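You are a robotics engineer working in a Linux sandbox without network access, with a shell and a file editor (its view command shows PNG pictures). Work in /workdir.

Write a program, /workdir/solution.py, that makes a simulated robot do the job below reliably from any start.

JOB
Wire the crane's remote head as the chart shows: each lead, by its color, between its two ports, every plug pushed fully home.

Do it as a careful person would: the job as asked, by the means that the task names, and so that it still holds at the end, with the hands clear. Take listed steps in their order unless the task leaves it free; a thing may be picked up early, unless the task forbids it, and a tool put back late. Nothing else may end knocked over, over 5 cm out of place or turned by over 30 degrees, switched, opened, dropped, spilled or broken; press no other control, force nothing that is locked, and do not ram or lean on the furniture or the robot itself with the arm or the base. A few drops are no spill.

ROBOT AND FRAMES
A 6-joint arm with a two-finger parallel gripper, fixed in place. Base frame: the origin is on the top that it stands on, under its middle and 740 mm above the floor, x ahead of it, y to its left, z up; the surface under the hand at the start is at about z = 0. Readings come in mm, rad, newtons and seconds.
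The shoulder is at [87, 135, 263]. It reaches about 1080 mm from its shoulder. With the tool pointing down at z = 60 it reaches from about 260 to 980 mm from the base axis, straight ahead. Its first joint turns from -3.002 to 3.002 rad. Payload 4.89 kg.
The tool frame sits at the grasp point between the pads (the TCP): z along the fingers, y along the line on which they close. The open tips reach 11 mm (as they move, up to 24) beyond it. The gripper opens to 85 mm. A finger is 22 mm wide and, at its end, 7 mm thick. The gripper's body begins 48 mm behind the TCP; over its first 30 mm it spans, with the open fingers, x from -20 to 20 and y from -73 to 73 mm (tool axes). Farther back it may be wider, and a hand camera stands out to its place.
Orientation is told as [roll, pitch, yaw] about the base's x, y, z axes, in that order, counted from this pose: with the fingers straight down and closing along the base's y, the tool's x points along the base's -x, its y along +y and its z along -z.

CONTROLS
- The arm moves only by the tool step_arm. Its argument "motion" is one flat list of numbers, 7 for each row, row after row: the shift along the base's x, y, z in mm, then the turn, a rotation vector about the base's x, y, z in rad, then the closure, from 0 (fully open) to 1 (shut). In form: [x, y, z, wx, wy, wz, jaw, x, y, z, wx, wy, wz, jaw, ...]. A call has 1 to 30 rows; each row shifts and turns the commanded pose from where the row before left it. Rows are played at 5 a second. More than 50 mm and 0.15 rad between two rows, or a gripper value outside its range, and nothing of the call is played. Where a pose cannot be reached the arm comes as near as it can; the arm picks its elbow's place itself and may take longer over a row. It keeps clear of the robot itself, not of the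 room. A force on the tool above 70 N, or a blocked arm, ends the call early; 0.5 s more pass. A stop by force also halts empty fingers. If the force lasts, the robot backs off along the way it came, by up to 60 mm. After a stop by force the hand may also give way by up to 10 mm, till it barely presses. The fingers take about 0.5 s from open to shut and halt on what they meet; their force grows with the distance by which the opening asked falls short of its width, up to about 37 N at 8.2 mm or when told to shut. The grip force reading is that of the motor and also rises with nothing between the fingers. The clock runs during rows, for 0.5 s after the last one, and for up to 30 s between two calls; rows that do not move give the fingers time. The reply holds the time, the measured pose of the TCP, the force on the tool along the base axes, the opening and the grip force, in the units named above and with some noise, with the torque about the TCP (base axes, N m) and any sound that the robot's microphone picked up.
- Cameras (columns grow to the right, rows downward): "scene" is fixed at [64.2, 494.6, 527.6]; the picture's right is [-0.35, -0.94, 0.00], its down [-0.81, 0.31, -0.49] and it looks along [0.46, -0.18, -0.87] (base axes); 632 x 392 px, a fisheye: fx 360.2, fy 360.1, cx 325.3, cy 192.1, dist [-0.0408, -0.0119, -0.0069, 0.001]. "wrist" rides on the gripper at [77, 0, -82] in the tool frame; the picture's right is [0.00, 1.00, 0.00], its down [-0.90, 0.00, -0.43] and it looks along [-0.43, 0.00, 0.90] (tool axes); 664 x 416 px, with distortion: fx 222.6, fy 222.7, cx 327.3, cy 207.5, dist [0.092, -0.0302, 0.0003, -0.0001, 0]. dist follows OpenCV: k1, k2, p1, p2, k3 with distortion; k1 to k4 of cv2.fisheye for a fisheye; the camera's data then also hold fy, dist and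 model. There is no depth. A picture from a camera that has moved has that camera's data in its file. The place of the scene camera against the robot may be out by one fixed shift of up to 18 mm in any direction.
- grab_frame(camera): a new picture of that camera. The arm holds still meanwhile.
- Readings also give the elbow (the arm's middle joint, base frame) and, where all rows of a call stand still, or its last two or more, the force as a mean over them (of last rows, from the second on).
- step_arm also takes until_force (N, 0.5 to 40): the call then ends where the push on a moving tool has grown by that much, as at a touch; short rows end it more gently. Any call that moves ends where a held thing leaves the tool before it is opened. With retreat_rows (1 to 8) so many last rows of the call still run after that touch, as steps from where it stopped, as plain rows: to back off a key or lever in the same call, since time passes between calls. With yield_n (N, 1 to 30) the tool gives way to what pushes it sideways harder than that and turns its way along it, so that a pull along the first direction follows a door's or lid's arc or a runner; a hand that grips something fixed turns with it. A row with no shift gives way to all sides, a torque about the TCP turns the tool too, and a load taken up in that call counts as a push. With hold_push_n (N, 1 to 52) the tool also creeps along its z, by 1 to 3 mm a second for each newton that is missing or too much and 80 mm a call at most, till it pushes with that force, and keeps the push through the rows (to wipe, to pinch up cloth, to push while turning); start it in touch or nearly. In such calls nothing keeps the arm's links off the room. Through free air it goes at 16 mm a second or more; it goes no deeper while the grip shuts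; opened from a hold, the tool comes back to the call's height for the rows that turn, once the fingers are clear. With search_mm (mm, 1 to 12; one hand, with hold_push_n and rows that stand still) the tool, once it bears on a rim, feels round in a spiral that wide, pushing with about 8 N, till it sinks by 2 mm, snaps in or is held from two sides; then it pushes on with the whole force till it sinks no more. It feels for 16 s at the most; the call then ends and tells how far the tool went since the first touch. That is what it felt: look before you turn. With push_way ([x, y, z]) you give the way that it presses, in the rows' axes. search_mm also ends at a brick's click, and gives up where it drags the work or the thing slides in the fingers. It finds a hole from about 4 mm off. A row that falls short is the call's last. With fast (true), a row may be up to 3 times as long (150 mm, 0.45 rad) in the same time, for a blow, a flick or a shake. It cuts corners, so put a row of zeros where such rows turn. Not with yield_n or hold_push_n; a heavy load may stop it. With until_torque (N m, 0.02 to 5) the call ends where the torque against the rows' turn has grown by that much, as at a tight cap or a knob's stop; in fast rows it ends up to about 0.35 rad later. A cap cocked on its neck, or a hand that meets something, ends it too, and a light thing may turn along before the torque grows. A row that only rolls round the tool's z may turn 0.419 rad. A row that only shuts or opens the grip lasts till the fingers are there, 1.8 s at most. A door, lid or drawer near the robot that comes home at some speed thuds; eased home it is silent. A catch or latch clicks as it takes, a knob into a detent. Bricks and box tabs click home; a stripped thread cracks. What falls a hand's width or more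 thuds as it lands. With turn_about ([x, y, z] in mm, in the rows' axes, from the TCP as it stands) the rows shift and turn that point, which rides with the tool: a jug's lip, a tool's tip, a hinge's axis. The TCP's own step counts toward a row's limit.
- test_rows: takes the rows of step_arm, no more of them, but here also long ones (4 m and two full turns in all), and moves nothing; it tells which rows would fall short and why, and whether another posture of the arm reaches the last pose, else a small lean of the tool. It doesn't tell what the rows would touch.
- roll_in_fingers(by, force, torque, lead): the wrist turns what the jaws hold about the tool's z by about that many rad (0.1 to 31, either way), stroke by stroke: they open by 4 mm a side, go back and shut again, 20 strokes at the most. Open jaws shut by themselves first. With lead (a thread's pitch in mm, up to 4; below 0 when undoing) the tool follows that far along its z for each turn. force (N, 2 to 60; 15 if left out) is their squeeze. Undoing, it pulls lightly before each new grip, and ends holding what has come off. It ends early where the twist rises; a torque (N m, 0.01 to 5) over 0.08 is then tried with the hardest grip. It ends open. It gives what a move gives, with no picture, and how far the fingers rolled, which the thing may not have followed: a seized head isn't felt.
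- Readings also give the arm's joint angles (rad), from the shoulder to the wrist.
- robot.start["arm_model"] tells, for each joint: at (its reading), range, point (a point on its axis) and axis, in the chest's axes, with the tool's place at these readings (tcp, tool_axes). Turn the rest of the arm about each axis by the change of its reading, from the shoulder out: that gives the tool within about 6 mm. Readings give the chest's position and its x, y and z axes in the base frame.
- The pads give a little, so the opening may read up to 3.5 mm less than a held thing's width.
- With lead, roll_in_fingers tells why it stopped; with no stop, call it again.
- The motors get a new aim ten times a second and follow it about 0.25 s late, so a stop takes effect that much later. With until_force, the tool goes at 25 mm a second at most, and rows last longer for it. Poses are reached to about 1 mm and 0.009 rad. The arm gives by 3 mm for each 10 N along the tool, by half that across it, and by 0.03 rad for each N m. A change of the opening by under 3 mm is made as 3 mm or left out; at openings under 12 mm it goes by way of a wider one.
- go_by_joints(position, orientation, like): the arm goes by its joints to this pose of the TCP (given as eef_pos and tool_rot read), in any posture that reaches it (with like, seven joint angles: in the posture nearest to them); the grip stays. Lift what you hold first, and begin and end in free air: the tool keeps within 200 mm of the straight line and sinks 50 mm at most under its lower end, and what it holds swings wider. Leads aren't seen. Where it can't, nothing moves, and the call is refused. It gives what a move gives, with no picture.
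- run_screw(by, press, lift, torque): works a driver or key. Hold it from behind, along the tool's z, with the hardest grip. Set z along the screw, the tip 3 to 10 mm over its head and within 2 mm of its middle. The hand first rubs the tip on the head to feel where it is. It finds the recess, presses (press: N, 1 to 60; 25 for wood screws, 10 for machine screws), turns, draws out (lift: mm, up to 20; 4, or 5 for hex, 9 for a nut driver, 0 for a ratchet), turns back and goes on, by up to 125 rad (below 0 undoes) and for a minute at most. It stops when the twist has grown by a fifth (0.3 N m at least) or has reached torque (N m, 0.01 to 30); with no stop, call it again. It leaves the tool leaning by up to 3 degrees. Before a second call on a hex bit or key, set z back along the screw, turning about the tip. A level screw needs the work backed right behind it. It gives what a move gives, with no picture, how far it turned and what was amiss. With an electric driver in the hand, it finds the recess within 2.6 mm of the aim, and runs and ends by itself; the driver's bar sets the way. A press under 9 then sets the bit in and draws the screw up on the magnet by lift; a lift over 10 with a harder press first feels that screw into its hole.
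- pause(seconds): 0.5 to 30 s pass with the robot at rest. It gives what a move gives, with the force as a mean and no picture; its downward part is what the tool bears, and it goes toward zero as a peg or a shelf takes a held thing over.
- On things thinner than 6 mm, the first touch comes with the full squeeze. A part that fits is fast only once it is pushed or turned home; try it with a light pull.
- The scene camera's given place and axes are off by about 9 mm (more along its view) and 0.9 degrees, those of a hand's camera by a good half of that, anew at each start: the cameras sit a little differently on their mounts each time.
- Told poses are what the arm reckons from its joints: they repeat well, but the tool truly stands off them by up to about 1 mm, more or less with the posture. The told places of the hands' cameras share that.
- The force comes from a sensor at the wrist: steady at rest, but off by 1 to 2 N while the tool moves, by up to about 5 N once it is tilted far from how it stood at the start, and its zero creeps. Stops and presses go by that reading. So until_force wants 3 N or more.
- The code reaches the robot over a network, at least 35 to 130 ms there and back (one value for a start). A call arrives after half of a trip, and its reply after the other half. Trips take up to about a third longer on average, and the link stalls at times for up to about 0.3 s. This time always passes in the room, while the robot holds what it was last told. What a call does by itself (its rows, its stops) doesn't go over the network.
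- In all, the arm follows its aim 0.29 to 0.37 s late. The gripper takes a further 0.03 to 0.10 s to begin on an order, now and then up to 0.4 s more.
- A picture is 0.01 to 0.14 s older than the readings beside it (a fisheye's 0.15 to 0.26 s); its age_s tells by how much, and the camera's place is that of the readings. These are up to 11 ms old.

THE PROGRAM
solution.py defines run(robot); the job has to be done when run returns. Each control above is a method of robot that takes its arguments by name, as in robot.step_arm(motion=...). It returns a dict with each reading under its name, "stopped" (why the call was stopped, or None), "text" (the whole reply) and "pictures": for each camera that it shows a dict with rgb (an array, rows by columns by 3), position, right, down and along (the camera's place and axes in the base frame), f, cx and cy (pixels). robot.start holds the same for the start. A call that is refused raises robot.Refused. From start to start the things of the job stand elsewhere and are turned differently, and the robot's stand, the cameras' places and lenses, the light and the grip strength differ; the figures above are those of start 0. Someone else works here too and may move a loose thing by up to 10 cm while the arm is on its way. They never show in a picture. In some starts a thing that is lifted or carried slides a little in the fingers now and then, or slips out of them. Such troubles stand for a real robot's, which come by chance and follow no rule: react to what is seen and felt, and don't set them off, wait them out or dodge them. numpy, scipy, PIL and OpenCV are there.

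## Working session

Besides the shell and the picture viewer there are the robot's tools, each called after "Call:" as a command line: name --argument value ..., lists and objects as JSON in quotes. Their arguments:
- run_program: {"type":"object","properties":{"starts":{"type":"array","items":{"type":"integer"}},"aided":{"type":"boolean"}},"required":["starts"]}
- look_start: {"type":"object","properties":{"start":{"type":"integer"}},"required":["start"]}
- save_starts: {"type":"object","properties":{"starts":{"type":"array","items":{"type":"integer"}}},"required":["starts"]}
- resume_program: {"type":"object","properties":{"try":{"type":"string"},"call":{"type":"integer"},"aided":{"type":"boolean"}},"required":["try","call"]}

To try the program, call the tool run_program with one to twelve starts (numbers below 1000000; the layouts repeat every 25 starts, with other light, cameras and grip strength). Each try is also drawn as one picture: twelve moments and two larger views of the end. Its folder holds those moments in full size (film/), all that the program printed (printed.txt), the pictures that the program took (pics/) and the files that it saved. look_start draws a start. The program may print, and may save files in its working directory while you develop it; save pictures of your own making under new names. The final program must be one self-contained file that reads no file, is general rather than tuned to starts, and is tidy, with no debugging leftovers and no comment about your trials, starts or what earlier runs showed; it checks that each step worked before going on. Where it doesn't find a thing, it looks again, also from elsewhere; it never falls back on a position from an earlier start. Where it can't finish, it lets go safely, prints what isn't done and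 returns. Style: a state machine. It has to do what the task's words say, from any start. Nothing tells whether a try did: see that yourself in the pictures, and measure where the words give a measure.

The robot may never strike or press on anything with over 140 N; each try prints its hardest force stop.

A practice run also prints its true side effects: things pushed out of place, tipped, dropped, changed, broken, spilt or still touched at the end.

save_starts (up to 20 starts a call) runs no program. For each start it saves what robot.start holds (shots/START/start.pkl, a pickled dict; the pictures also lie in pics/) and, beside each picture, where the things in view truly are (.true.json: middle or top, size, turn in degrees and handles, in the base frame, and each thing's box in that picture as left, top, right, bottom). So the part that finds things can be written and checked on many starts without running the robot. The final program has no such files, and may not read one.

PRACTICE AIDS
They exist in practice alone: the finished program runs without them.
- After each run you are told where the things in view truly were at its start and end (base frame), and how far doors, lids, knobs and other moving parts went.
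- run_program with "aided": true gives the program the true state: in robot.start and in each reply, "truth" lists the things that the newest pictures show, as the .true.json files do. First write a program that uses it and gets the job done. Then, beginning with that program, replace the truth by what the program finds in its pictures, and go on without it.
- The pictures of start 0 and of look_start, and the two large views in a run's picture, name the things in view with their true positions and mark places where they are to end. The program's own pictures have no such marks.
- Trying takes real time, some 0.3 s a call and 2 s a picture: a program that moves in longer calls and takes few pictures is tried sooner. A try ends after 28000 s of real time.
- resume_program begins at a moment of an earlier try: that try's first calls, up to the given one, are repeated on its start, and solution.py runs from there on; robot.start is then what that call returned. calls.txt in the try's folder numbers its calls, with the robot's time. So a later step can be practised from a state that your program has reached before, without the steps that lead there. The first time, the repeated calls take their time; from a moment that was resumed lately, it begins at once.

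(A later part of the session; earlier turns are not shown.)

```bash
cd /workdir && cat dev/p4*.py dev/p5*.py
```

```text
# ---------------------------------------------------------------- ports

PORT_HEIGHT = 40.0
FACE_CELL = 0.5
LABEL_RISE = 21.3
LABELS = {"OUT": (34.8, 12.2, -0.25), "POWER": (52.4, 10.4, 0.1), "PAN": (33.4, 12.2, 0.25),
          "TILT": (34.8, 12.2, -0.2), "VIDEO": (51.0, 12.2, 0.4)}  # width, height, offset along u
RIMS = {"red": (7.5, 7.5), "green": (13.5, 10.0), "blue": (13.5, 10.0), "white": (16.0, 6.5)}


@dataclass(frozen=True)
class Port:
    device: str
    label: str
    colour: str
    u: float

    def __str__(self):
        return f"{self.device} {self.label}"


PORTS = [Port("battery", "OUT", "red", 165), Port("controller", "POWER", "red", 60),
         Port("controller", "PAN", "green", 0), Port("controller", "TILT", "blue", -60),
         Port("head", "PAN", "green", -155), Port("head", "TILT", "blue", -215),
         Port("head", "VIDEO", "white", -275), Port("monitor", "VIDEO", "white", -390)]


def face_grid(margin=0.0):
    """Offsets (u, z) from a port's middle that cover it and its label, as seen from the front."""
    return np.meshgrid(np.arange(29 + margin, -29.1 - margin, -FACE_CELL),
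                       np.arange(31 + margin, -10.1 - margin, -FACE_CELL))


def fine_detail(image):
    return cv2.GaussianBlur(image, (0, 0), 0.8) - cv2.GaussianBlur(image, (0, 0), 6)


@cache
def port_pattern(port):
    """What a port looks like: a bright rim round a dark hole, under its white label."""
    u, z = face_grid()
    word = np.zeros((200, 700), np.uint8)
    cv2.putText(word, port.label, (30, 150), cv2.FONT_HERSHEY_SIMPLEX, 4, 255, 17, cv2.LINE_AA)
    left, top, width, height = cv2.boundingRect(word)
    wide, high, offset = LABELS[port.label]
    pixels = np.stack([left + width * (0.5 - (u - offset) / wide),
                       top + height * (0.5 - (z - LABEL_RISE) / high)], -1)
    half = np.array(RIMS[port.colour]) / 2
    edge = np.hypot(u, z) - half[0] if port.colour == "red" else np.maximum(abs(u) - half[0], abs(z) - half[1])
    hole = 1.2 * np.exp(-(edge / 0.7) ** 2) - 0.6 * (edge < -0.5)
    return fine_detail(np.float32(sample(word, pixels) / 255 + hole))


def sight_ports(view, rig, margin):
    """Where the ports show in a view, within margin of where the rig has them: [(port, pixel)]."""
    brightness, clear = np.log(np.float32(view.rgb[..., 1]) + 12), view.clear()
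    sightings = []
    for port in PORTS:
        sight = rig.local(view.place) - [port.u, 0, PORT_HEIGHT]
        u, z = face_grid()
        cover = sample(clear, view.project(rig.point(port.u + u[::8, ::8], 0, PORT_HEIGHT + z[::8, ::8])))
        if cover.mean() < 0.97 or sight[1] / np.dot(sight, sight) < 0.0017:
            continue
        u, z = face_grid(margin)
        patch = sample(brightness, view.project(rig.point(port.u + u, 0, PORT_HEIGHT + z)), 4.0)
        scores = cv2.matchTemplate(fine_detail(patch), port_pattern(port), cv2.TM_CCOEFF_NORMED)
        row, column = np.unravel_index(scores[1:-1, 1:-1].argmax(), np.array(scores.shape) - 2)
        near = scores[row:row + 3, column:column + 3]
        if near[1, 1] == near.max() and near[1, 1] > 0.4:
            peak = [at + 1 + (line[0] - line[2]) / (2 * (line[0] - 2 * line[1] + line[2]) - 1e-9)
                    for at, line in ((column, near[1]), (row, near[:, 1]))]
            du, dz = margin - FACE_CELL * np.array(peak)
            sightings.append((port, view.project(rig.point(port.u + du, 0, PORT_HEIGHT + dz))))
    return sightings


def fit_rig(views, rig, mount, margin):
    """Fits the rig's pose and the camera's mount (changed in place) to the ports in the views.

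    Gives the rig and the ports whose sightings agree with it, one entry for each sighting.
    """
    sightings = [(view, sight_ports(view, rig, margin)) for view in views]
    sightings = [(view, seen) for view, seen in sightings if seen]
    if not sightings:
        return rig, []
    spread = np.array([4.0, 4.0, 4.0, 0.008, 0.008, 0.008])

    def misses(values):
        mount[:] = values[4:]
        trial = Rig(values[:3], values[3])
        return np.concatenate([view.project(trial.point([port.u for port, _ in seen], 0, PORT_HEIGHT))
                               - [pixel for _, pixel in seen] for view, seen in sightings])

    def residuals(values):
        return np.r_[misses(values).ravel(), 0.3 * values[4:] / spread, 0.3 * values[2] / 3]

    values = np.r_[rig.origin, rig.angle, mount]
    for scale in (margin / 2, margin / 8, 0.4):
        values = least_squares(residuals, values, loss="cauchy", f_scale=max(scale, 0.4),
                               x_scale=np.r_[4, 4, 4, 0.01, spread]).x
    ports = [port for _, seen in sightings for port, _ in seen]
    return Rig(values[:3], values[3]), [port for port, miss in zip(ports, misses(values)) if np.hypot(*miss) < 1.2]


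# ---------------------------------------------------------------- plugs and leads in pictures

COLOURS = ("red", "green", "blue", "white")
BODY_LENGTH = 32.0
BODIES = {"red": (13.0, 13.0), "green": (15.0, 14.0), "blue": (15.0, 14.0), "white": (21.0, 13.0)}
NOSES = {"red": (10.0, 5.5, 5.5), "green": (13.0, 11.7, 8.0), "blue": (13.0, 11.7, 8.0), "white": (9.0, 14.0, 4.5)}


@dataclass(frozen=True, eq=False)
class Plug:
    """A plug by the middle of its body; the x of its axes points along the nose."""
    colour: str
    centre: np.ndarray
    yaw: float
    pitch: float = 0.0
    on_side: bool = False
    match: float = 0.0

    @property
    def axes(self):
        return turned(self.yaw, self.pitch)

    @property
    def section(self):
        """Width and height as it lies."""
        return BODIES[self.colour][::-1 if self.on_side else 1]

    def flat(self):
        """The same plug, taken to lie on its broad face."""
        return replace(self, on_side=False, centre=np.r_[self.centre[:2], BODIES[self.colour][1] / 2])

    def trails_by(self, other):
        """Whether the other plug lies close to the line along which this one's cable sets out."""
        ahead, beside, _ = (other.centre - self.centre) @ self.axes
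        return -170 < ahead < 25 and abs(beside) < 36

    def outlines(self):
        """Corner points of the body, the sleeve, the start of the cable and the nose."""
        rear = -BODY_LENGTH / 2
        nose, *nose_section = NOSES[self.colour]
        nose_section = nose_section[::-1 if self.on_side else 1]
        parts = [prism(rear, -rear, *np.subtract(self.section, 0.8)), cone(rear, 4.2, rear - 11, 2.8),
                 cone(rear - 11, 2.3, rear - 22, 2.3), prism(-rear, nose - rear, *nose_section)]
        axes = self.axes
        return [self.centre + part @ axes.T for part in parts]


class Stretch(Plug):
    """A short, straight piece of a lead's cable."""
    section = (4.0, 4.0)


@cache
def prism(back, front, width, height):
    return np.array([[x, y * width / 2, z * height / 2] for x in (back, front) for y in (-1, 1) for z in (-1, 1)])


@cache
def cone(back, back_radius, front, front_radius):
    return np.array([[x, radius * np.cos(turn), radius * np.sin(turn)] for turn in np.arange(6) * np.pi / 3
                     for x, radius in ((back, back_radius), (front, front_radius))])


def depth_inside(corners, pixels):
    """How far each pixel lies inside the hull of the corners; below 0 outside."""
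    hull = corners[cv2.convexHull(np.float32(corners), returnPoints=False).ravel()]
    edges = np.roll(hull, -1, 0) - hull
    normals = edges[:, ::-1] * [-1, 1] / (np.hypot(*edges.T)[:, None] + 1e-9)
    return (normals @ pixels.T - (normals * hull).sum(1)[:, None]).min(0)


def surroundings(image, mask):
    """The median of the masked pixels round each pixel of an 8-bit image."""
    nearest = distance_transform_edt(~mask[::4, ::4], return_distances=False, return_indices=True)
    return cv2.resize(np.float32(cv2.medianBlur(image[::4, ::4][tuple(nearest)], 25)), mask.shape[::-1])


def blueness(red, blue):
    return (blue - red) / (blue + red + 60)


class Survey:
    """A view sorted by colour: maps[colour] is how surely a pixel has it; metal counts as white."""

    def __init__(self, view, rig):
        self.view = view
        self.table = self.table_mask(rig)
        red, green, blue = cv2.split(cv2.GaussianBlur(np.float32(view.rgb), (0, 0), 0.6))
        yellow = np.float32(np.interp(green, [100, 200], [1.8, 0.55])) * np.maximum(green - blue, 0)
        self.strengths = {
            "red": ((red - green - yellow) / np.minimum(red + green + 40, 300) - 0.025) / 0.08,
            "green": ((green - np.maximum(red, blue)) / (red + green + 40) - 0.02) / 0.08,
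            "blue": (blueness(red, blue) - self.least_blueness(green)) / 0.07 * ramp(blue - green, -4, 4)}
        self.maps = {colour: ramp(strength, 0, 1) for colour, strength in self.strengths.items()}
        vivid = np.maximum.reduce(list(self.maps.values()))
        pale = self.paleness(green, blue, vivid)
        fringe = cv2.dilate(self.maps["blue"], np.ones((3, 3)))
        self.strengths["white"] = np.minimum((pale - 0.04) / 0.12, 1.6) * (1 - np.maximum(vivid, fringe))
        self.strengths["blue"] = np.maximum(self.strengths["blue"], fringe * ramp(pale, 0.1, 0.4))
        self.maps = {colour: ramp(strength, 0, 1) for colour, strength in self.strengths.items()}
        self.bare = self.table * (1 - np.maximum.reduce(list(self.maps.values())))

    def table_mask(self, rig):
        """1 where the view shows the table in front of the devices, or what lies on it."""
        height, width = self.view.rgb.shape[:2]
        rays = self.view.rays(np.stack(np.mgrid[:height:4, :width:4][::-1], -1) + 1.5) @ turned(rig.angle)
        eye = rig.local(self.view.place)
        u, v, _ = np.moveaxis(eye + rays * (eye[2] / np.maximum(-rays[..., 2:], 1e-3)), -1, 0)
        nearest = 3 + max(0.0, -eye[1]) * DEVICE_TOP / max(eye[2] - DEVICE_TOP, 1.0)
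        on_tab = (v < 27) & (np.abs(u[..., None] - SCREW_TABS).min(-1) < 14)
        ahead = (v > nearest) & (v < 520) & (u > -600) & (u < 380) & ~on_tab
        return cv2.resize(np.float32(ahead), (width, height)) * self.view.clear()

    def least_blueness(self, green):
        """Where blue begins; in the shade, white is lit by the sky, but it stays brighter than the table."""
        table_red, table_green, table_blue = cv2.split(surroundings(self.view.rgb, self.table > 0.9))
        skylit = (blueness(table_red, table_blue) + 0.2) * ramp(green / (table_green + 1), 1.05, 1.25)
        return np.maximum(np.float32(np.interp(green, [115, 150], [0.10, 0.03])), skylit)

    def paleness(self, green, blue, vivid):
        """How much less yellow a pixel is than the table, be that in the sun or in the shade."""
        pale = (blue + 4) / (green + 4)
        bare = (self.table > 0.9) & (cv2.dilate(vivid, np.ones((5, 5))) < 0.3)
        levels = np.geomspace(12, 256, 9)
        bands = [pale[bare & (pale < 1.0) & (green >= low) & (green < high)] for low, high in zip(levels, levels[1:])]
        known = [(level, np.median(band)) for level, band in zip(1.2 * levels, bands) if len(band) > 200]
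        pale = pale - np.interp(green, *zip(*known or [(0, 0.75)]))
        return pale - (surroundings(np.uint8(np.clip(128 + 250 * pale, 0, 255)), bare) - 128) / 250

    def scale(self, point):
        """Pixels for each mm at a point."""
        return self.view.focal[0] / np.linalg.norm(point - self.view.place)

    def shows(self, plug):
        """The share of a plug's corners that nothing of the robot or the devices hides."""
        return sample(self.table, self.view.project(np.concatenate(plug.outlines()[::3]))).mean()

    def blobs(self, colour, rig):
        """Places where the colour is too thick for a cable."""
        cell = 1.5
        u, v, _ = rig.local(self.view.place)
        grid = rig.point(*np.meshgrid(u + np.arange(-330, 330, cell), np.arange(max(v - 260, 0), v + 260, cell)), 8)
        flat = sample(self.maps[colour] * self.table, self.view.project(grid))
        disc = cv2.getStructuringElement(cv2.MORPH_ELLIPSE, (9, 9))
        thick = cv2.filter2D(flat, -1, disc / disc.sum())
        thick = np.uint8(thick > np.maximum(0.5, 0.75 * cv2.dilate(flat, disc)))
        count, _, stats, middles = cv2.connectedComponentsWithStats(thick)
        return [grid[round(middles[i, 1]), round(middles[i, 0])] for i in range(1, count) if 12 < stats[i, 4] < 900]


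class Patch:
    """The pixels of a survey round a plug, to hold that plug's silhouette against."""

    def __init__(self, survey, plug, margin, any_yaw=False):
        self.view = survey.view
        scale = survey.scale(plug.centre)
        stride = max(1, round(scale * (1.5 if any_yaw else 0.8)))
        corners = np.concatenate(plug.outlines()[:2] + plug.outlines()[3:])
        if any_yaw:
            corners = plug.centre + np.array([30 * heading(turn) for turn in np.arange(8) * np.pi / 4])
        corners = self.view.project(corners)
        low = np.clip(corners.min(0) - margin * scale, 0, None).astype(int)
        high = np.minimum(corners.max(0) + margin * scale + 1, survey.table.shape[::-1]).astype(int)
        pixels = np.mgrid[low[0]:max(high[0], low[0]):stride, low[1]:max(high[1], low[1]):stride].reshape(2, -1).T
        self.pixels = pixels[depth_inside(corners, pixels) > -margin * scale]
        at = self.pixels[:, 1], self.pixels[:, 0]
        strength = survey.strengths[plug.colour][at]
        core = np.hypot(*(self.pixels - self.view.project(plug.centre)).T) < 7 * scale
        level = max(0.5, np.percentile(np.r_[0, strength[core]], 60))
        self.own = ramp(strength, max(0, 0.2 * level - 0.3), 0.6 * level)
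        metal = (survey.maps["white"][at] + survey.maps["blue"][at]) * (plug.colour != "white")
        self.solid = np.minimum(1, self.own + metal)
        others = sum(survey.maps[colour][at] for colour in COLOURS if colour not in (plug.colour, "white"))
        self.weight = np.tile(survey.table[at] * stride / scale, 2)
        self.unhidden = np.tile(np.clip(1 - others, 0.25, 1), 2)

    def compare(self, plug):
        """What is expected and what is seen, of the plug's own colour and of it together with metal."""
        *coloured, nose = [ramp(depth_inside(self.view.project(part), self.pixels), -1.3, 1.3)
                           for part in plug.outlines()]
        coloured = np.maximum.reduce(coloured)
        tinted = nose * self.own * (plug.colour in ("white", "blue"))
        expected = np.r_[np.maximum(coloured, tinted), np.maximum(coloured, nose)]
        return expected * self.weight, np.r_[self.own, self.solid] * self.weight


def overlap(patches, plug):
    expected, seen = np.concatenate([patch.compare(plug) for patch in patches], 1)
    return np.minimum(expected, seen).sum() / (np.maximum(expected, seen).sum() + 1e-6)


def refine(plug, surveys, free):
    """Fits a plug's silhouette to the surveys; free says how far (x, y, z, yaw, pitch) may stray."""
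    free = np.array(free, float)
    for margin in (6.0, 3.5):
        patches, first = [Patch(survey, plug, margin) for survey in surveys], plug

        def moved(values):
            shift = values * free
            return replace(first, centre=first.centre + shift[:3], yaw=first.yaw + shift[3], pitch=first.pitch + shift[4])

        def residuals(values):
            trial = moved(values)
            resting = [(trial.centre[2] - level) / max(free[2], 1e-3), trial.pitch / max(free[4], 1e-3)] if free[2] else [0, 0]
            return np.concatenate([np.subtract(*patch.compare(trial)) * patch.unhidden for patch in patches]
                                  + [values * 0.1, resting])

        level = plug.section[1] / 2
        values = np.zeros(5)
        for _ in range(5):
            misses = residuals(values)
            slopes = np.array([(residuals(values + 0.03 * step) - misses) / 0.03 if free @ step else 0 * misses
                               for step in np.eye(5)])
            change = -np.linalg.solve(slopes @ slopes.T + 0.5 * np.eye(5), slopes @ misses)
            values += 1.3 * change
            if np.abs(change).max() < 0.02:
                break
        plug = moved(values)
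    return replace(plug, match=overlap([Patch(survey, plug, 3.5) for survey in surveys], plug))


def best_surveys(plug, surveys, count):
    """The surveys that show a plug best."""
    rated = [(survey.scale(plug.centre) * survey.shows(plug) ** 3, survey) for survey in surveys]
    rated.sort(key=lambda pair: -pair[0])
    return [survey for rating, survey in rated[:count] if rating > max(0.3, 0.6 * rated[0][0])]


def plug_at(colour, point, surveys):
    """The plug that best explains a blob of its colour, or None."""
    guess = Plug(colour, np.r_[point[:2], BODIES[colour][1] / 2], 0.0)
    surveys = best_surveys(guess, surveys, 2)
    if not surveys:
        return None
    patches = [Patch(surveys[0], guess, 2.0, any_yaw=True)]
    yaw = max(np.arange(12) * np.pi / 12, key=lambda yaw: sum(overlap(patches, replace(guess, yaw=yaw + half)) for half in (0, np.pi)))
    trials = [replace(guess, yaw=yaw + half, on_side=on_side, centre=np.r_[point[:2], BODIES[colour][1 - on_side] / 2])
              for half in (0, np.pi) for on_side in {False, colour == "white"}]
    return max((refine(trial, surveys, (4, 4, 0, 0.15, 0)) for trial in trials), key=lambda plug: plug.match)


def find_plugs(colour, surveys, rig):
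    """All that may be a plug of this colour lying on the table, the surest first."""
    points, plugs = [], []
    for survey in surveys:
        for point in survey.blobs(colour, rig):
            if all(np.linalg.norm(point - other) > 9 for other in points):
                points.append(point)
    found = [plug for point in points if (plug := plug_at(colour, point, surveys))
             and rig.local(np.concatenate(plug.outlines()[::3]))[:, 1].min() > -3]
    for plug in sorted(found, key=lambda plug: -plug.match):
        if all(np.linalg.norm(plug.centre - other.centre) > 12 for other in plugs):
            plugs.append(plug)
    return plugs


def posed(plug, surveys):
    """The plug with its height and pitch from several views, or flat on the table if that fits as well."""
    free = refine(plug, surveys, (2, 2, 3, 0.05, 0.15))
    return free if free.match > plug.match + 0.025 or abs(free.pitch) > np.radians(4) else plug


def find_stretches(colour, surveys, rig, near):
    """Stretches of cable round a point, on the table or over it, that all views agree on."""
    u, v, _ = rig.local(near)
    u, v = np.meshgrid(u + np.arange(-170, 170, 1.5), np.arange(max(v - 170, 10), v + 170, 1.5))
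    stretches = []
    for height in np.arange(2, 46, 4):
        grid = rig.point(u, v, height)
        shown, seen = np.moveaxis([[sample(layer, survey.view.project(grid)) > 0.4
                                    for layer in (survey.table, survey.maps[colour])] for survey in surveys], 1, 0)
        points = grid[((shown & seen).sum(0) >= 3) & ~(shown & ~seen).any(0)]
        for point in points[::3]:
            close = points[np.linalg.norm(points - point, axis=1) < 12]
            if len(close) < 15 or any(np.linalg.norm((point - other.centre)[:2]) < 10 for other in stretches):
                continue
            spread, ways = np.linalg.eigh(np.cov(close[:, :2].T))
            if spread[0] < 4 and spread[1] > 25:
                stretches.append(Stretch(colour, close.mean(0), np.arctan2(ways[1, 1], ways[0, 1])))
    return stretches


def starts_on_top(plug, survey):
    """Whether a cable, followed from its plug, passes over another lead before it passes under one.

    None if the cable is lost from sight before that is known.
    """
    own = survey.maps[plug.colour]
    others = np.maximum.reduce([survey.maps[colour] for colour in COLOURS if colour != plug.colour])
    turns = np.array([kink + bend * np.arange(12)
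                      for kink, bend in product(np.linspace(-0.3, 0.3, 13), np.linspace(-0.08, 0.08, 5))])
    point, yaw = np.r_[plug.centre[:2], 5] - 28 * heading(plug.yaw), plug.yaw + np.pi
    flanks, lost = [], 0
    for _ in range(110):
        ways = np.stack([np.cos(yaw + turns), np.sin(yaw + turns), 0 * turns], -1)
        arcs, across = point + 1.5 * np.cumsum(ways, 1), np.cross(UP, ways)
        fits = sum(sample(own, survey.view.project(arcs + side * across)) for side in (-1.5, 0, 1.5)).sum(1)
        best = np.argmax(fits - 2 * np.abs(turns).mean(1))
        point, yaw = arcs[best, 1], yaw + turns[best, 1]
        pixels = survey.view.project(point + np.outer([-7, 7, -1, 0, 1], across[best, 1]))
        other = sample(others, pixels) > 0.5
        lost = lost + 1 if sample(own, pixels[2:]).max() < 0.3 else 0
        if lost > 6:
            return None
        if other[2:].all():
            return False
        if len(flanks) > 1 and np.any(flanks[-11:-1], 0).all():
            return True
        flanks.append(other[:2])
    return False
```

```bash
cd /workdir && cat dev/p6*.py dev/drive.py
```

```text
# ---------------------------------------------------------------- the hand among the things

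# Boxes round the row, the head's camera, the screen, the joystick and the chart: u, half width, front v, top.
FIXTURES = [(-110, 330, 0, DEVICE_TOP), (-220, 80, -35, 190), (-390, 80, -80, 190), (0, 25, -62, 140),
            (-110, 240, -140, 120), (-110, 240, -200, 240), (-110, 240, -260, 380)]
LINK_RADIUS = 52.0
WRIST_RANGE = 2.85
FINGER_WIDTH, FINGER_THICKNESS = 22.0, 7.5
# Ways to hold a plug: with the camera ahead of it or not, the hand's lean, and what speaks against it.
HOLDS = [(False, 0, 0), (False, 20, 15), (True, -33, 20), (True, -18, 30), (True, 0, 35)]
ROLLS = (0, -7, 7, -13, 13, -19, 19)


@cache
def hand_hull(opening):
    """Points on the outside of the hand and its camera, with x ahead and z up the tool."""
    tip, gap = -finger_reach(opening), opening / 2
    knuckle = np.interp(opening, [0, 40, 85], [63, 68, 74])
    outline = np.array([[11, gap + 7.5, tip], [11, gap + 10, tip + 20], [20, gap + 31, tip + 42],
                        [20, knuckle, 66], [20, knuckle, 90]])
    edge = np.concatenate([np.linspace(low, high, 6) for low, high in zip(outline, outline[1:])])
    fingers = [edge * [x, y, 1] for x in (-1, 0, 1) for y in (-1, 1)]
    body = [radius * heading(turn) + height * UP for turn in np.arange(12) * np.pi / 6
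            for radius, height in ((42, 70), (42, 150), (55, 160), (55, 250))]
    camera = prism(-105, -55, 50, 40) + 97 * UP
    return np.concatenate(fingers + [body, camera])


def arm_joints(place, axes):
    """The shoulder, the three joints of the wrist and the elbow's axis, with the tool at this pose."""
    last = place + 242 * axes[:, 2]
    left = heading(Arm.free_yaw(last) + np.pi / 2)
    across = np.cross(left, axes[:, 2])
    middle = last - 100 * across / np.linalg.norm(across)
    return SHOULDER + 7 * left, middle - 127 * left, middle, last, left


def arm_spine(place, axes):
    """Points along the forearm and the wrist."""
    shoulder, first, middle, last, left = arm_joints(place, axes)
    span = np.linalg.norm(first - shoulder)
    way = (first - shoulder) / span
    along = (UPPER_ARM ** 2 - FOREARM ** 2 + span ** 2) / (2 * span)
    elbow = shoulder + along * way + np.sqrt(max(0, UPPER_ARM ** 2 - along ** 2)) * np.cross(way, left)
    return np.concatenate([np.linspace(elbow, first, 10), np.linspace(first - 15 * left, middle, 5), [last]])


def overreach(place, angles):
    """How far a pose lies beyond the arm's easy reach."""
    shoulder, first, *_ = arm_joints(place, turned(*angles))
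    return max(0.0, np.linalg.norm(first - shoulder) - (UPPER_ARM + FOREARM - 25))


def within_reach(place, angles):
    """The place, drawn toward the shoulder at its height as far as the arm needs it."""
    way = (SHOULDER - place) * [1, 1, 0]
    return place + 1.25 * overreach(place, angles) * way / np.linalg.norm(way)


def clearance(rig, place, angles, opening, seated=()):
    """The least distance of hand and arm from the devices and from the plugs seated in them."""
    boxes = FIXTURES + [(port.u, 11, 48, PORT_HEIGHT + 8) for port in seated]
    middle, half, front, top = np.array(boxes).T[..., None]

    def beyond(points):
        u, v, z = rig.local(points).T
        return np.array([abs(u - middle) - half, v - front, z - top])

    axes = turned(*angles)
    return min(beyond(place + hand_hull(round(opening)) @ axes.T).max(0).min(),
               np.linalg.norm(np.maximum(beyond(arm_spine(place, axes)), 0), axis=0).min() - LINK_RADIUS)


def finger_drop(axes, opening):
    """How far the lowest corner of the fingertips lies under their middle."""
    return np.abs(axes[2, :2]) @ [FINGER_WIDTH / 2, opening / 2 + FINGER_THICKNESS]


def clutter(points, surveys):
    """How surely something lies at each point: it is free if any view shows bare table behind it."""
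    return 1 - np.max([sample(survey.bare, survey.view.project(points)) for survey in surveys], 0)


def covered(points, surveys):
    """How surely something lies on the table at each point, or no view shows it."""
    shown, bare = np.moveaxis([[sample(layer, survey.view.project(points)) for layer in (survey.table, survey.bare)]
                               for survey in surveys], 1, 0)
    return np.maximum((shown - bare).max(0), 1 - shown.max(0))


def in_loop(rig, colour, point):
    """Whether a point lies where the loop of that lead will come to lie."""
    one, other = (port.u for port in PORTS if port.colour == colour)
    u, v, _ = rig.local(point)
    return np.hypot((u - (one + other) / 2) / (abs(one - other) / 2 + 45), max(0, v - 60) / 165) < 1


def seated_plug(rig, port, gap=0.0):
    return Plug(port.colour, rig.point(port.u, BODY_LENGTH / 2 + gap, PORT_HEIGHT), rig.inward)


@dataclass(frozen=True, eq=False)
class Hold:
    """How a plug sits between the fingers."""
    offset: np.ndarray  # of its middle from the TCP, in the hand's axes
    yaw: float  # of the hand as it took the plug
    lean: float  # of the hand, at which the plug is level


@dataclass(frozen=True, eq=False)
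class Grasp:
    """A way to take a plug, or a stretch of cable, by its sides from above."""
    plug: Plug
    yaw: float  # of the hand, counted without wrapping
    lean: float
    roll: float
    back: float  # of the fingertips' middle, behind the body's
    lift: float  # of the fingertips' lowest edge, over the table or what the plug lies on
    opening: float

    @property
    def angles(self):
        return np.array([self.yaw, self.lean, self.roll])

    @property
    def kind(self):
        return self.plug.colour, np.cos(self.yaw - self.plug.yaw) > 0, self.lean

    @property
    def tip(self):
        floor = max(0.0, self.plug.centre[2] - self.plug.section[1] / 2 - 3)
        height = floor + self.lift + finger_drop(turned(*self.angles), self.opening)
        return (self.plug.centre - self.back * heading(self.plug.yaw)) * [1, 1, 0] + height * UP

    @property
    def place(self):
        return self.tip + finger_reach(self.plug.section[0]) * turned(*self.angles)[:, 2]

    @property
    def overlap(self):
        """How far the higher of the two pads reaches down the plug's side."""
        width, height = self.plug.section
        pad = self.tip[2] + width / 2 * abs(np.sin(self.roll)) - 8 * abs(np.sin(self.lean))
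        return self.plug.centre[2] + height / 2 - pad

    def hold(self, place, axes):
        """The hold that results from closing the fingers at this pose; the pads centre and square the plug."""
        on_edge = np.dot(self.plug.section, np.abs([np.sin(self.roll), np.cos(self.roll)])) / 2
        centre = np.r_[self.plug.centre[:2], max(self.plug.centre[2], on_edge)]
        along = self.plug.axes[:, 0] @ axes
        return Hold((centre - place) @ axes * [1, 0, 1], self.yaw, -np.arctan(along[2] / along[0]))

    def fouling(self, surveys):
        """About how many cubic mm of other things the fingers would meet as they sink and close."""
        reach = np.arange(self.plug.section[0] / 2 + 3.5, self.opening / 2 + FINGER_THICKNESS + 2, 2)
        swept = np.stack(np.meshgrid(np.arange(-12, 13, 2), np.r_[-reach, reach], np.arange(1, 34, 2)), -1)
        points = self.tip + swept.reshape(-1, 3) @ turned(*self.angles).T
        return 8 * ramp(clutter(points, surveys), 0.35, 0.75).sum()


def plugging_grasps(plug, swing, port_place):
    """Grasps from which the wrist can swing the plug into its port, each with what speaks against it."""
    for reverse, lean, drawback in HOLDS:
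        yaw = Arm.yaw_near(plug.yaw + swing + np.pi * reverse, port_place) - swing
        if abs(yaw - Arm.free_yaw(plug.centre)) > WRIST_RANGE:
            continue
        for roll, back, lift, play in product(ROLLS, (0, 4, -3, 8), (1.5, 5.5), (15, 9)):
            grasp = Grasp(plug, yaw, *np.radians([lean, roll]), 4 - abs(lean) / 9 + back, lift, plug.section[0] + play)
            if grasp.overlap > 2.5:
                yield grasp, drawback + 6 * abs(roll) + 5 * abs(back) + 40 * (lift > 2) + 25 * (play < 12)


def moving_grasps(plug):
    """Grasps that are good enough to move the plug aside, each with what speaks against it."""
    for half, lean, roll, back, lift, play in product((0.0, np.pi), (0, 25, -25), ROLLS, (2, -6, 10, -14, 18),
                                                      (1.0, 5.5), (9, 15)):
        grasp = Grasp(plug, Arm.yaw_near(plug.yaw + half, plug.centre), *np.radians([lean, roll]), back, lift,
                      plug.section[0] + play)
        if abs(grasp.yaw - Arm.free_yaw(plug.centre)) < WRIST_RANGE and grasp.overlap > 3.5:
            yield grasp, 3 * abs(roll) + 2 * abs(lean) + 5 * abs(back - 2) + 30 * (lift > 2) + 15 * (play < 12)


def cable_grasps(stretches, near):
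    """Grasps on stretches of cable, each with what speaks against it."""
    for stretch, half in product(stretches, (0.0, np.pi)):
        grasp = Grasp(stretch, Arm.yaw_near(stretch.yaw + half, stretch.centre), 0.0, 0.0, 0.0, 0.3, 22.0)
        distance = np.linalg.norm((stretch.centre - near)[:2])
        if abs(grasp.yaw - Arm.free_yaw(stretch.centre)) < WRIST_RANGE and distance > 35:
            yield grasp, 3 * distance
"""dev driver: runs the Job with logging against the truth"""
from dev.lib import *
import dev.lib as L, time, traceback
D=np.radians
def fmt(x,n=1): return '('+','.join(('%.'+str(n)+'f')%v for v in np.atleast_1d(x))+')'
class DevJob(Job):
    def __init__(s,r):
        super().__init__(r); s.r=r; r.mount=s.arm.mount; s.out=open('log.txt','w'); s.brief=[]; s.hist=[]; s.notes=[]
    def log(s,*a): print(*a,file=s.out,flush=True)
    def near(s,col,pt):
        T=trueplugs(s.r.truth,col)
        return min(T,key=lambda q:np.linalg.norm(q.centre-pt)) if T else None
    def desc(s,p):
        t='%s%s%s h%.0f'%(p.colour[0].upper(),'c' if isinstance(p,Stretch) else '',fmt(s.rig.local(p.centre),0),np.degrees(wrap(p.yaw-s.rig.inward)))
        if isinstance(p,Stretch): return t
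        t+=' m%.2f'%p.match+(' p%.0f'%np.degrees(p.pitch) if p.pitch else '')
        q=s.near(p.colour,p.centre)
        if q:
            e=(p.centre-q.centre)@q.axes; dy=np.degrees(wrap(p.yaw-q.yaw))
            if np.abs(e).max()>2 or abs(dy)>4 or abs(np.degrees(q.pitch-p.pitch))>3: t+=' ERR%s dy%.0f tp%.0f'%(fmt(e,0),dy,np.degrees(q.pitch))
        return t
    def is_seated(s,port,survey):
        e=seated_plug(s.rig,port); f=refine(e,[survey],(3,3,0,.05,0)); ok=super().is_seated(port,survey)
        q=s.near(port.colour,e.centre)
        if not ok or f.match<.65: s.notes.append('seated?%s %s m%.2f%s true%s'%(port.u,ok,f.match,fmt(s.rig.local(f.centre)-s.rig.local(e.centre),0),q and fmt(s.rig.local(q.centre)-s.rig.local(e.centre),0)))
        return ok
    def is_hooked(s,*a):
        o=super().is_hooked(*a)
        if o: s.brief.append('hook')
        return o
    def best_grasp(s,*o):
        g=super().best_grasp(*o)
        if g: s.notes.append('{%sL%.0f%s b%.0f%s op%.0f%s f%.0f c%.0f}'%('F' if not g.kind[1] else '',np.degrees(g.lean),' r%.0f'%np.degrees(g.roll) if g.roll else '',g.back,' hi' if g.lift>2 else '',g.opening,' sw%.0f'%np.degrees(s.swing()) if s.port else '',g.fouling(s.close_ups),clearance(s.rig,g.place,g.angles,g.opening,s.seated)))
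        else: s.notes.append('{none of %d}'%len(list(o[0])))
        return g
    def clear_spot(s,a):
        o=super().clear_spot(a); s.notes.append('to'+fmt(s.rig.local(o)[:2],0)+(' TIP' if a[2] else '')); return o
    def way_overhead(s,end,an,yaw):
        o=super().way_overhead(end,an,yaw); s.notes.append('lane%s>%s'%(fmt(s.rig.local(o[1][0])[:2],0),fmt(s.rig.local(end)[:2],0))); return o
    def feels_home(s,port):
        o=super().feels_home(port)
        if not o or s.r.tag!='PRESS_HOME': s.brief.append('feel%d:%d'%(port.u,o))
        return o
    def push_home(s,rest):
        a=s.arm; P=a.play; T=[]
        def play(rows,**k):
            o=P(rows,**k); F=(a.force-rest)@turned(s.rig.angle); T.append('%.1f:%.0f%s%s'%(s.gap(),F[1],'(%.0f,%.0f)'%(F[0],F[2]) if max(abs(F[0]),abs(F[2]))>4 else '','S' if 'snap' in a.reading['text'] else '')); return o
        a.play=play; o=super().push_home(rest); a.play=P; s.notes.append(' '.join(T[-1:] if o else T[-4:]))
        return o
    def press(s,rows,force,**k):
        o=super().press(rows,force,**k); s.notes.append('%s%.1f%s'%('srch' if 'search_mm' in k else 'r',s.gap(),'S'*o))
        b='srch' if 'search_mm' in k else 'rock'
        if s.brief[-1:]!=[b]: s.brief.append(b)
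        return o
    def carry(s):
        o=super().carry()
        if o.name=='INSERT' and s.r.truth is not None:
            s.arm.look(); q=s.near(s.port.colour,s.arm.place)
            if q:
                e=(q.centre-s.held_centre())@turned(s.rig.inward); dy=np.degrees(wrap(q.yaw-s.rig.inward))
                s.notes.append('%s p%.0f'%(fmt(e),np.degrees(q.pitch))+(' y%.0f'%dy if abs(dy)>2 else ''))
        return o
    def step(s,state):
        s.r.tag=state.name; c0=s.r.calls; n0=len(s.r.meta); t0=time.process_time(); s.notes=[]
        nxt=super().step(state); n=state.name; x=''
        if n=='MEASURE_PORTS':
            x='%s %.2f %s'%(fmt(s.rig.origin),np.degrees(s.rig.angle),fmt(s.arm.mount*[1,1,1,1e3,1e3,1e3])); pickle.dump((s.rig.origin,s.rig.angle,s.arm.mount),open('cal.pkl','wb'))
        if n=='SURVEY': x=' '.join(c[0].upper()+fmt(s.rig.local(p.centre)[:2],0) for c in s.unfinished() for p in s.loose_plugs(c)) if nxt.name=='CHOOSE' else ''
        if n in('INSPECT','FIND_CABLE'): x=s.desc(s.plug)+' >%s%s'%(int(s.port.u) if s.port else 'aside',' HIGH' if s.overhead else '')
        if n=='GRASP': x='w%.1f'%s.arm.opening
        s.log('[%d|%d] %s -> %s'%(c0,n0,n,nxt.name),x,*s.notes,'cpu%.1f'%(time.process_time()-t0))
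        s.hist.append(dict(call=s.r.calls,next=nxt.name,seated=[PORTS.index(p) for p in s.seated])); pickle.dump(s.hist,open('hist.pkl','wb'))
        c=s.plug.colour[0] if s.plug else ''
        tag={('INSPECT','CHOOSE'):'?',('FIND_CABLE','GRASP'):'tug',('FIND_CABLE','SURVEY'):'notug',('GRASP','SURVEY'):'miss',('GRASP','PUT_DOWN'):'tip' if s.tipping else 'bad' if s.port else 'mv',('CARRY','PUT_DOWN'):'snag' if s.snagged else 'lost',('INSERT','PUT_DOWN'):'noins',('CHECK_ALL','SURVEY'):'POPPED',('RECOVER','SURVEY'):'RECOVER',('MEASURE_PORTS','FIND_DEVICES'):'recal',('FIND_DEVICES','FIND_DEVICES'):'refind'}.get((n,nxt.name))
        if tag: s.brief.append(c+':'+tag)
        if n=='PARK': s.brief.append(c+':park'+('' if nxt.name=='SURVEY' else '!'))
        if n=='CHECK_PORT': s.brief.append(c.upper()+'^'*bool(s.overhead)+('' if s.port in s.seated else '!'))
        return nxt
def drive(robot,resume=None,state='FIND_DEVICES',maxsteps=200,cls=DevJob):
    r=Rec(robot); job=cls(r); state=State[state]; t0=time.time()
    if resume:
        d,call=resume; o,an,m=pickle.load(open('/workdir/runs/'+d+'/cal.pkl','rb')); job.arm.mount[:]=m; job.rig=Rig(o,an); pickle.dump((o,an,m),open('cal.pkl','wb')); r.calls=call
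        if os.path.exists('/workdir/runs/'+d+'/hist.pkl'):
            h=[h for h in pickle.load(open('/workdir/runs/'+d+'/hist.pkl','rb')) if h['call']<=call]
            if h: job.seated={PORTS[i] for i in h[-1]['seated']}
    try:
        for _ in range(maxsteps):
            if state is State.END: break
            state=job.step(state)
    except Exception: traceback.print_exc(file=sys.stdout)
    mv=open('moves.txt').read()
    print(' '.join(job.brief),'|',len(job.seated),{w:mv.count(w) for w in ('blocked','pop','thud','left the') if w in mv})
    return job
```

```bash
cd /workdir && sed -n 1,340p dev/p7*.py
```

```text
# ---------------------------------------------------------------- the job

LOOKOUTS = [  # two rounds of place, yaw and lean
    [((520, 0, 520), 70, 0), ((520, 0, 520), 0, 10), ((520, 0, 520), -80, 25), ((450, -30, 520), -120, 25)],
    [((450, -450, 520), -100, 10), ((620, -200, 520), -40, 0), ((650, 300, 520), 0, 0), ((480, 420, 520), 30, 10)]]
ROW_VIEWS = [(70, 140, 140, 0, 50), (-110, 140, 140, 0, 50), (-290, 140, 140, 0, 50)]  # u, v, z, turn and lean
PORT_VIEWS = [(-270, 70, 110, -35, 45), (-230, 70, 110, 40, 45), (-200, 130, 120, 85, 5), (-110, 45, 125, 0, 10),
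              (-40, 130, 120, -85, 5), (10, 70, 110, -40, 45), (20, 70, 110, 35, 45)]
PLUG_VIEWS = [(30, 62, -15), (30, -62, -15), (-75, 0, 0)]  # ahead of the plug, beside it, and lean
LEAD_VIEWS = [(0, 0), (0, 70), (70, 30), (-70, 30)]  # u and v from its middle
MAIN_SPOTS = [(-290, 130), (-110, 150), (70, 130)]
MORE_SPOTS = [(-200, 300), (0, 300), (-430, 130), (210, 130), (-400, 300), (160, 300)]
ORDER = ("red", "white", "green", "blue")
MOST_TRIES, MOST_CLEARINGS, MOST_TROUBLES = 16, 6, 6
MOST_FOULING = 250.0
SURE_MATCH, LEAST_MATCH = 0.68, 0.5
LEAST_RIG_SCORE = 0.25
CARRY_HEIGHT, HANGING_HEIGHT, LANE_LENGTH = 68.0, 400.0, 280.0
LEAD_SPAN = 490.0
PUSHING_GRIPS = {"red": 0, "green": 0, "blue": 0, "white": 16}  # the broad plug chatters in the hardest grip
MOST_PULL = 6.0
GIVE = 2.7  # N for each mm that the arm and the pads give under a push


class State(Enum):
    FIND_DEVICES = auto()
    MEASURE_PORTS = auto()
    SURVEY = auto()
    CHOOSE = auto()
    INSPECT = auto()
    FIND_CABLE = auto()
    GRASP = auto()
    PARK = auto()
    CARRY = auto()
    INSERT = auto()
    PUT_DOWN = auto()
    CHECK_PORT = auto()
    PRESS_HOME = auto()
    CHECK_ALL = auto()
    RECOVER = auto()
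    FINISH = auto()
    END = auto()


def among(plug, others):
    return any(other.colour == plug.colour and np.linalg.norm(plug.centre - other.centre) < 12 for other in others)


class Job:
    """The state machine: each state is the method of its name, which gives the next state."""

    def __init__(self, robot):
        self.arm = Arm(robot)
        self.rig = None
        self.seated = set()
        self.tries, self.misses = Counter(), Counter()
        self.overviews, self.surveys, self.close_ups, self.spots = [], [], [], []
        self.found = {}  # what may be plugs, by colour and number of surveys
        self.mistaken, self.awkward = [], []  # what was no plug, and plugs that can't be plugged in as they lie
        self.snagged = set()
        self.plug = self.port = self.chosen = self.held = None  # with no port, the plug is only moved aside
        self.overhead = False
        self.tipping = 0

    def step(self, state):
        try:
            return getattr(self, state.name.lower())()
        except (self.arm.robot.Refused, ValueError, cv2.error) as trouble:
            print(f"{state.name} failed: {trouble}")
            self.tries["troubles"] += 1
            return State.RECOVER if self.tries["troubles"] <= MOST_TROUBLES else State.END

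    # ---- getting about

    @property
    def outward(self):
        return heading(self.rig.inward + np.pi)

    def travel(self, place, angles, **options):
        """Goes to a pose, by way of open air where the straight way comes near the devices."""
        arm, rig = self.arm, self.rig
        opening = max(arm.opening, FULL_OPENING * (1 - arm.closure))
        ends = [np.r_[arm.aim, arm.angles], np.r_[place, np.pad(angles, (0, 3 - len(angles)))]]
        room = min(8, *(clearance(rig, end[:3], end[3:], opening) - 0.5 for end in ends))
        for distance in (0, 60, 100, 140, 190, 260):
            vias = [end + np.r_[max(0, distance - rig.local(end[:3])[1]) * self.outward, 0, 0, 0] for end in ends]
            way = [ends[0], *vias, ends[1]]
            poses = np.concatenate([np.linspace(one, other, 12) for one, other in zip(way, way[1:])])
            if all(clearance(rig, pose[:3], pose[3:], opening) > room for pose in poses):
                break
        return all(arm.move(goal[:3], goal[3:], **options) for before, goal in zip(way, way[1:])
                   if np.abs(goal - before).max() > 1e-6)

    def survey_from(self, eye, yaw, lean):
        """Takes a picture from as near that place as the hand can safely go."""
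        angles = (self.arm.yaw_near(yaw, eye) if abs(yaw - self.arm.free_yaw(eye)) > WRIST_RANGE else yaw, lean)
        place = within_reach(eye - turned(*angles) @ TOOL_DOWN @ CAMERA_PLACE, angles)
        place[2] = max(place[2], 70)
        self.arm.closure = 0.0
        for _ in range(80):
            if clearance(self.rig, place, angles, FULL_OPENING) > 10:
                break
            place = place + 3 * self.outward + 3 * UP * (place[2] < DEVICE_TOP + 25)
        self.travel(place, angles)
        return Survey(self.arm.look(), self.rig)

    def survey_over(self, u, v, height=260):
        eye = self.rig.point(u, v, height)
        return self.survey_from(eye, self.arm.yaw_near(self.rig.inward + np.pi, eye), np.radians(-15))

    def survey_round(self, point, yaw):
        self.close_ups = [self.survey_from(point + turned(yaw) @ [ahead, side, 160], yaw, np.radians(lean))
                          for ahead, side, lean in PLUG_VIEWS]

    def rise(self, height=110.0):
        if self.arm.place[2] < height - 2:
            self.arm.shift((height - self.arm.place[2]) * UP, step=20)

    # ---- the devices

    def find_devices(self):
        """Looks round from high up, then makes sure of the row from in front of it."""
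        arm = self.arm
        self.rig = None
        self.tries["devices"] += 1
        if self.tries["devices"] > 4:
            return State.FINISH
        self.rise(520)
        for place, yaw, lean in LOOKOUTS[1 - self.tries["devices"] % 2]:
            arm.move(place, np.radians([yaw, lean]))
            self.overviews.append(arm.look())
        rig, score = find_rig(self.overviews[-8:])
        for _ in range(3):
            if score < LEAST_RIG_SCORE:
                break
            views = []
            for place in (rig.point(-160, 220, 480), rig.point(20, 200, 460)):
                angles = (arm.yaw_near(rig.inward, place), np.radians(15))
                arm.move(within_reach(place, angles), angles)
                views.append(arm.look())
            guess, (rig, score) = rig, find_rig(views)
            if score > LEAST_RIG_SCORE and np.linalg.norm(rig.origin - guess.origin) < 80:
                self.rig = rig
                return State.MEASURE_PORTS
        return State.FIND_DEVICES

    def measure_ports(self):
        arm, views = self.arm, []
        for poses, margins in ((ROW_VIEWS, (40, 12)), (PORT_VIEWS, (10, 4))):
            for u, v, z, turn, lean in poses:
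                place = self.rig.point(u, v, z)
                arm.move(place, (arm.yaw_near(self.rig.inward, place) + np.radians(turn), np.radians(lean)))
                views.append(arm.look())
            for margin in margins:
                self.rig, seen = fit_rig(views, self.rig, arm.mount, margin)
            if len(set(seen)) < 5:
                arm.mount[:] = 0
                arm.move(arm.aim + 100 * self.outward, (arm.angles[0], 0.0))
                return State.FIND_DEVICES
        return State.SURVEY

    def is_seated(self, port, survey):
        found = refine(seated_plug(self.rig, port), [survey], (3, 3, 0, 0.05, 0))
        u, v, _ = self.rig.local(found.centre)
        return found.match > LEAST_MATCH and abs(u - port.u) < 6 and -10 < v - BODY_LENGTH / 2 < 5

    def looks_seated(self, port):
        """Looks down along the front at the port, a little from the side."""
        return self.is_seated(port, self.survey_over(port.u + 70 * np.sign(-110 - port.u), 25, 200))

    def check_port(self):
        if self.looks_seated(self.port) or self.feels_home(self.port):
            self.seated.add(self.port)
        return State.SURVEY

    def check_all(self):
        """Looks along the row, and feels for each plug that doesn't show in its port."""
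        surveys = [self.survey_over(u, 25, 200) for u in (-320, -130, 90)]
        for port in sorted(self.seated, key=PORTS.index):
            best = best_surveys(seated_plug(self.rig, port), surveys, 1)
            if not (best and self.is_seated(port, best[0]) or self.feels_home(port)):
                self.seated.remove(port)
        self.arm.heard_pop = False
        return State.SURVEY if self.unfinished() else State.FINISH

    # ---- choosing a plug

    def open_ports(self, colour):
        return [port for port in PORTS if port.colour == colour and port not in self.seated]

    def anchors(self, colour):
        return [seated_plug(self.rig, port).centre for port in self.seated if port.colour == colour]

    def unfinished(self):
        return [colour for colour in ORDER if self.open_ports(colour) and self.tries[colour] < MOST_TRIES]

    def loose_plugs(self, colour, least=LEAST_MATCH):
        """The lead's plugs that lie on the table, the one nearest to the row first."""
        key = colour, len(self.surveys)
        if key not in self.found:
            self.found[key] = find_plugs(colour, self.surveys, self.rig)
        plugs = [plug for plug in self.found[key] if plug.match > least and not among(plug, self.mistaken)
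                 and all(np.linalg.norm(plug.centre - anchor) < LEAD_SPAN for anchor in self.anchors(colour))]
        return sorted(plugs[:len(self.open_ports(colour))], key=lambda plug: self.rig.local(plug.centre)[1])

    def mates(self, plug):
        """The plug at the lead's other end, if it is loose and seen."""
        return [other for other in self.loose_plugs(plug.colour) if not among(other, [plug])]

    def in_way_of(self, colour):
        """The loose plugs of other leads that lie on this lead's cable, or where its loop will come to lie."""
        return [plug for other in self.unfinished() if other != colour for plug in self.loose_plugs(other)
                if in_loop(self.rig, colour, plug.centre) or any(own.trails_by(plug) for own in self.loose_plugs(colour))]

    def survey(self):
        if self.arm.heard_pop:
            return State.CHECK_ALL
        if not self.unfinished():
            return State.PRESS_HOME
        u = self.rig.local(self.arm.place)[0]
        self.surveys = [self.survey_over(*spot) for spot in (MAIN_SPOTS if u < -110 else MAIN_SPOTS[::-1])]
        self.found, self.spots, self.awkward = {}, list(MORE_SPOTS), []
        return State.CHOOSE

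    def search(self, colour):
        """Looks from more and more places, until the lead's loose plugs are found; gives those not awkward."""
        ports = self.open_ports(colour)
        self.spots.sort(key=lambda spot: -abs(spot[0] - ports[0].u))
        while len(self.loose_plugs(colour, SURE_MATCH)) < len(ports) and self.spots:
            self.surveys.append(self.survey_over(*self.spots.pop()))
        return [plug for plug in self.loose_plugs(colour) if not among(plug, self.awkward)]

    def choose(self):
        """Picks the next plug. A lead once begun is finished, as two half-plugged leads wind round each other."""
        begun = [colour for colour in self.unfinished() if self.anchors(colour)]
        colours = sorted(begun or self.unfinished(), key=lambda colour: len(self.in_way_of(colour)))
        self.port, self.overhead = None, False
        for colour in colours:
            plugs = self.search(colour)
            if begun and colour in self.snagged:
                self.snagged.remove(colour)
                self.plug = self.likely_stretch(colour)
                return State.FIND_CABLE
            if plugs and self.in_way_of(colour) and self.tries["clearing", colour] < MOST_CLEARINGS:
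                self.tries["clearing", colour] += 1
                return self.clear_away(self.in_way_of(colour)[0])
            if plugs:
                return self.aim_for_port(*self.first_end(plugs))
        return self.stir(colours)

    def clear_away(self, plug):
        """Sets out to park the whole lead of a plug that is in the way, or else to move it a little."""
        plugs = self.search(plug.colour)
        self.overhead = bool(plugs and not self.anchors(plug.colour))
        self.plug = self.first_end(plugs)[0] if self.overhead else plug
        return State.INSPECT if plugs else State.FIND_CABLE

    def stir(self, colours):
        """With no plug ready to go in: moves an awkward one, or draws a hidden one out by its cable."""
        missing = [colour for colour in colours if not self.loose_plugs(colour)]
        filled = {port for colour in missing for port in self.open_ports(colour) if self.feels_home(port)}
        self.seated |= filled
        options = self.awkward[::-1] + [self.likely_stretch(colour) for colour in missing if not filled]
        if not options:
            return State.SURVEY
        self.plug = options[self.tries["moves"] % len(options)]
        self.tries.update(["moves", ("moves", self.plug.colour)])
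        if isinstance(self.plug, Stretch):
            self.mistaken = []
            return State.FIND_CABLE
        return State.INSPECT if self.tries["moves", self.plug.colour] % 3 else State.FIND_CABLE

    def likely_stretch(self, colour):
        """Where to look for a lead's cable: out from its seated plug, or else along the row; elsewhere each time."""
        count = self.tries[colour]
        places = [anchor + (80 + 60 * (count % 3)) * self.outward for anchor in self.anchors(colour)]
        places = places or [self.rig.point(*spot) for spot in MAIN_SPOTS + MORE_SPOTS]
        return Stretch(colour, places[count % len(places)], 0.0)

    def is_hooked(self, inner, outer):
        """Whether a lead runs round another one so that only a lift by its outer plug draws it free."""
        u, v, _ = self.rig.local(np.mean([plug.centre - 65 * heading(plug.yaw) for plug in (inner, outer)], 0))
        on_top = dict.fromkeys((inner, outer))
        for along, out in LEAD_VIEWS:
            survey = self.survey_over(u + along, v + out, 165)
            on_top.update({plug: starts_on_top(plug, survey) for plug in on_top if on_top[plug] is None})
            if None not in on_top.values():
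                break
        return bool(on_top[outer] and not on_top[inner])

    def first_end(self, plugs):
        """The plug by which to take a lead, and whether the lead is hooked round another one."""
        hooked = len(plugs) == 2 and self.is_hooked(*plugs)
        return plugs[-1 if hooked != (plugs[0].colour in self.snagged) else 0], hooked

    def aim_for_port(self, plug, hooked):
        """Picks the port that keeps the lead's bend, and whether the lead must first be lifted clear."""
        colour, mates = plug.colour, self.mates(plug)
        apart = mates[0].centre - plug.centre if mates else np.zeros(3)
        left = plug.axes[:, 1] if np.linalg.norm(apart) < 130 else heading(self.rig.angle)
        self.plug, self.port = plug, self.open_ports(colour)[-1 if apart @ left > 0 else 0]
        hemmed_in = any(in_loop(self.rig, port.colour, end.centre) for port in self.seated for end in [plug] + mates)
        self.overhead = not self.anchors(colour) and (
            hooked or hemmed_in or not mates or among(mates[0], self.awkward) or colour in self.snagged)
        return State.INSPECT

    # ---- taking a plug

    def swing(self):
        """The turn that points the plug at its port and leaves the lead as a plain loop."""
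        mates = [port for port in self.seated if port.colour == self.plug.colour]
        bias = sum(np.sign(self.open_ports(mate.colour)[0].u - mate.u) for mate in mates) * np.radians(60)
        return wrap(self.rig.inward - self.plug.yaw + bias) - bias

    def grasps(self):
        if self.port:
            return list(plugging_grasps(self.plug, self.swing(), seated_plug(self.rig, self.port).centre))
        return list(moving_grasps(self.plug))

    def way_to_port(self, grasp):
        if not self.port:
            return []
        hold = grasp.hold(grasp.place, turned(*grasp.angles))
        return [self.holding_pose(hold, 70, CARRY_HEIGHT), self.holding_pose(hold, 0)]

    def best_grasp(self, options, most_fouling):
        """The best grasp that the arm can make and follow up, or None."""
        options = sorted(((grasp, drawback + 120 * self.misses[grasp.kind]) for grasp, drawback in options),
                         key=lambda option: option[1])
        barred = []
        while True:
            cost, best = np.inf, None
            for grasp, drawback in options:
                if (drawback < cost and tuple(grasp.angles) not in barred
                        and clearance(self.rig, grasp.place, grasp.angles, grasp.opening, self.seated) > 2.5
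                        and all(clearance(self.rig, *pose, grasp.plug.section[0]) > -1 for pose in self.way_to_port(grasp))
                        and (fouling := grasp.fouling(self.close_ups)) < most_fouling
                        and drawback + max(0, fouling - 60) < cost):
```

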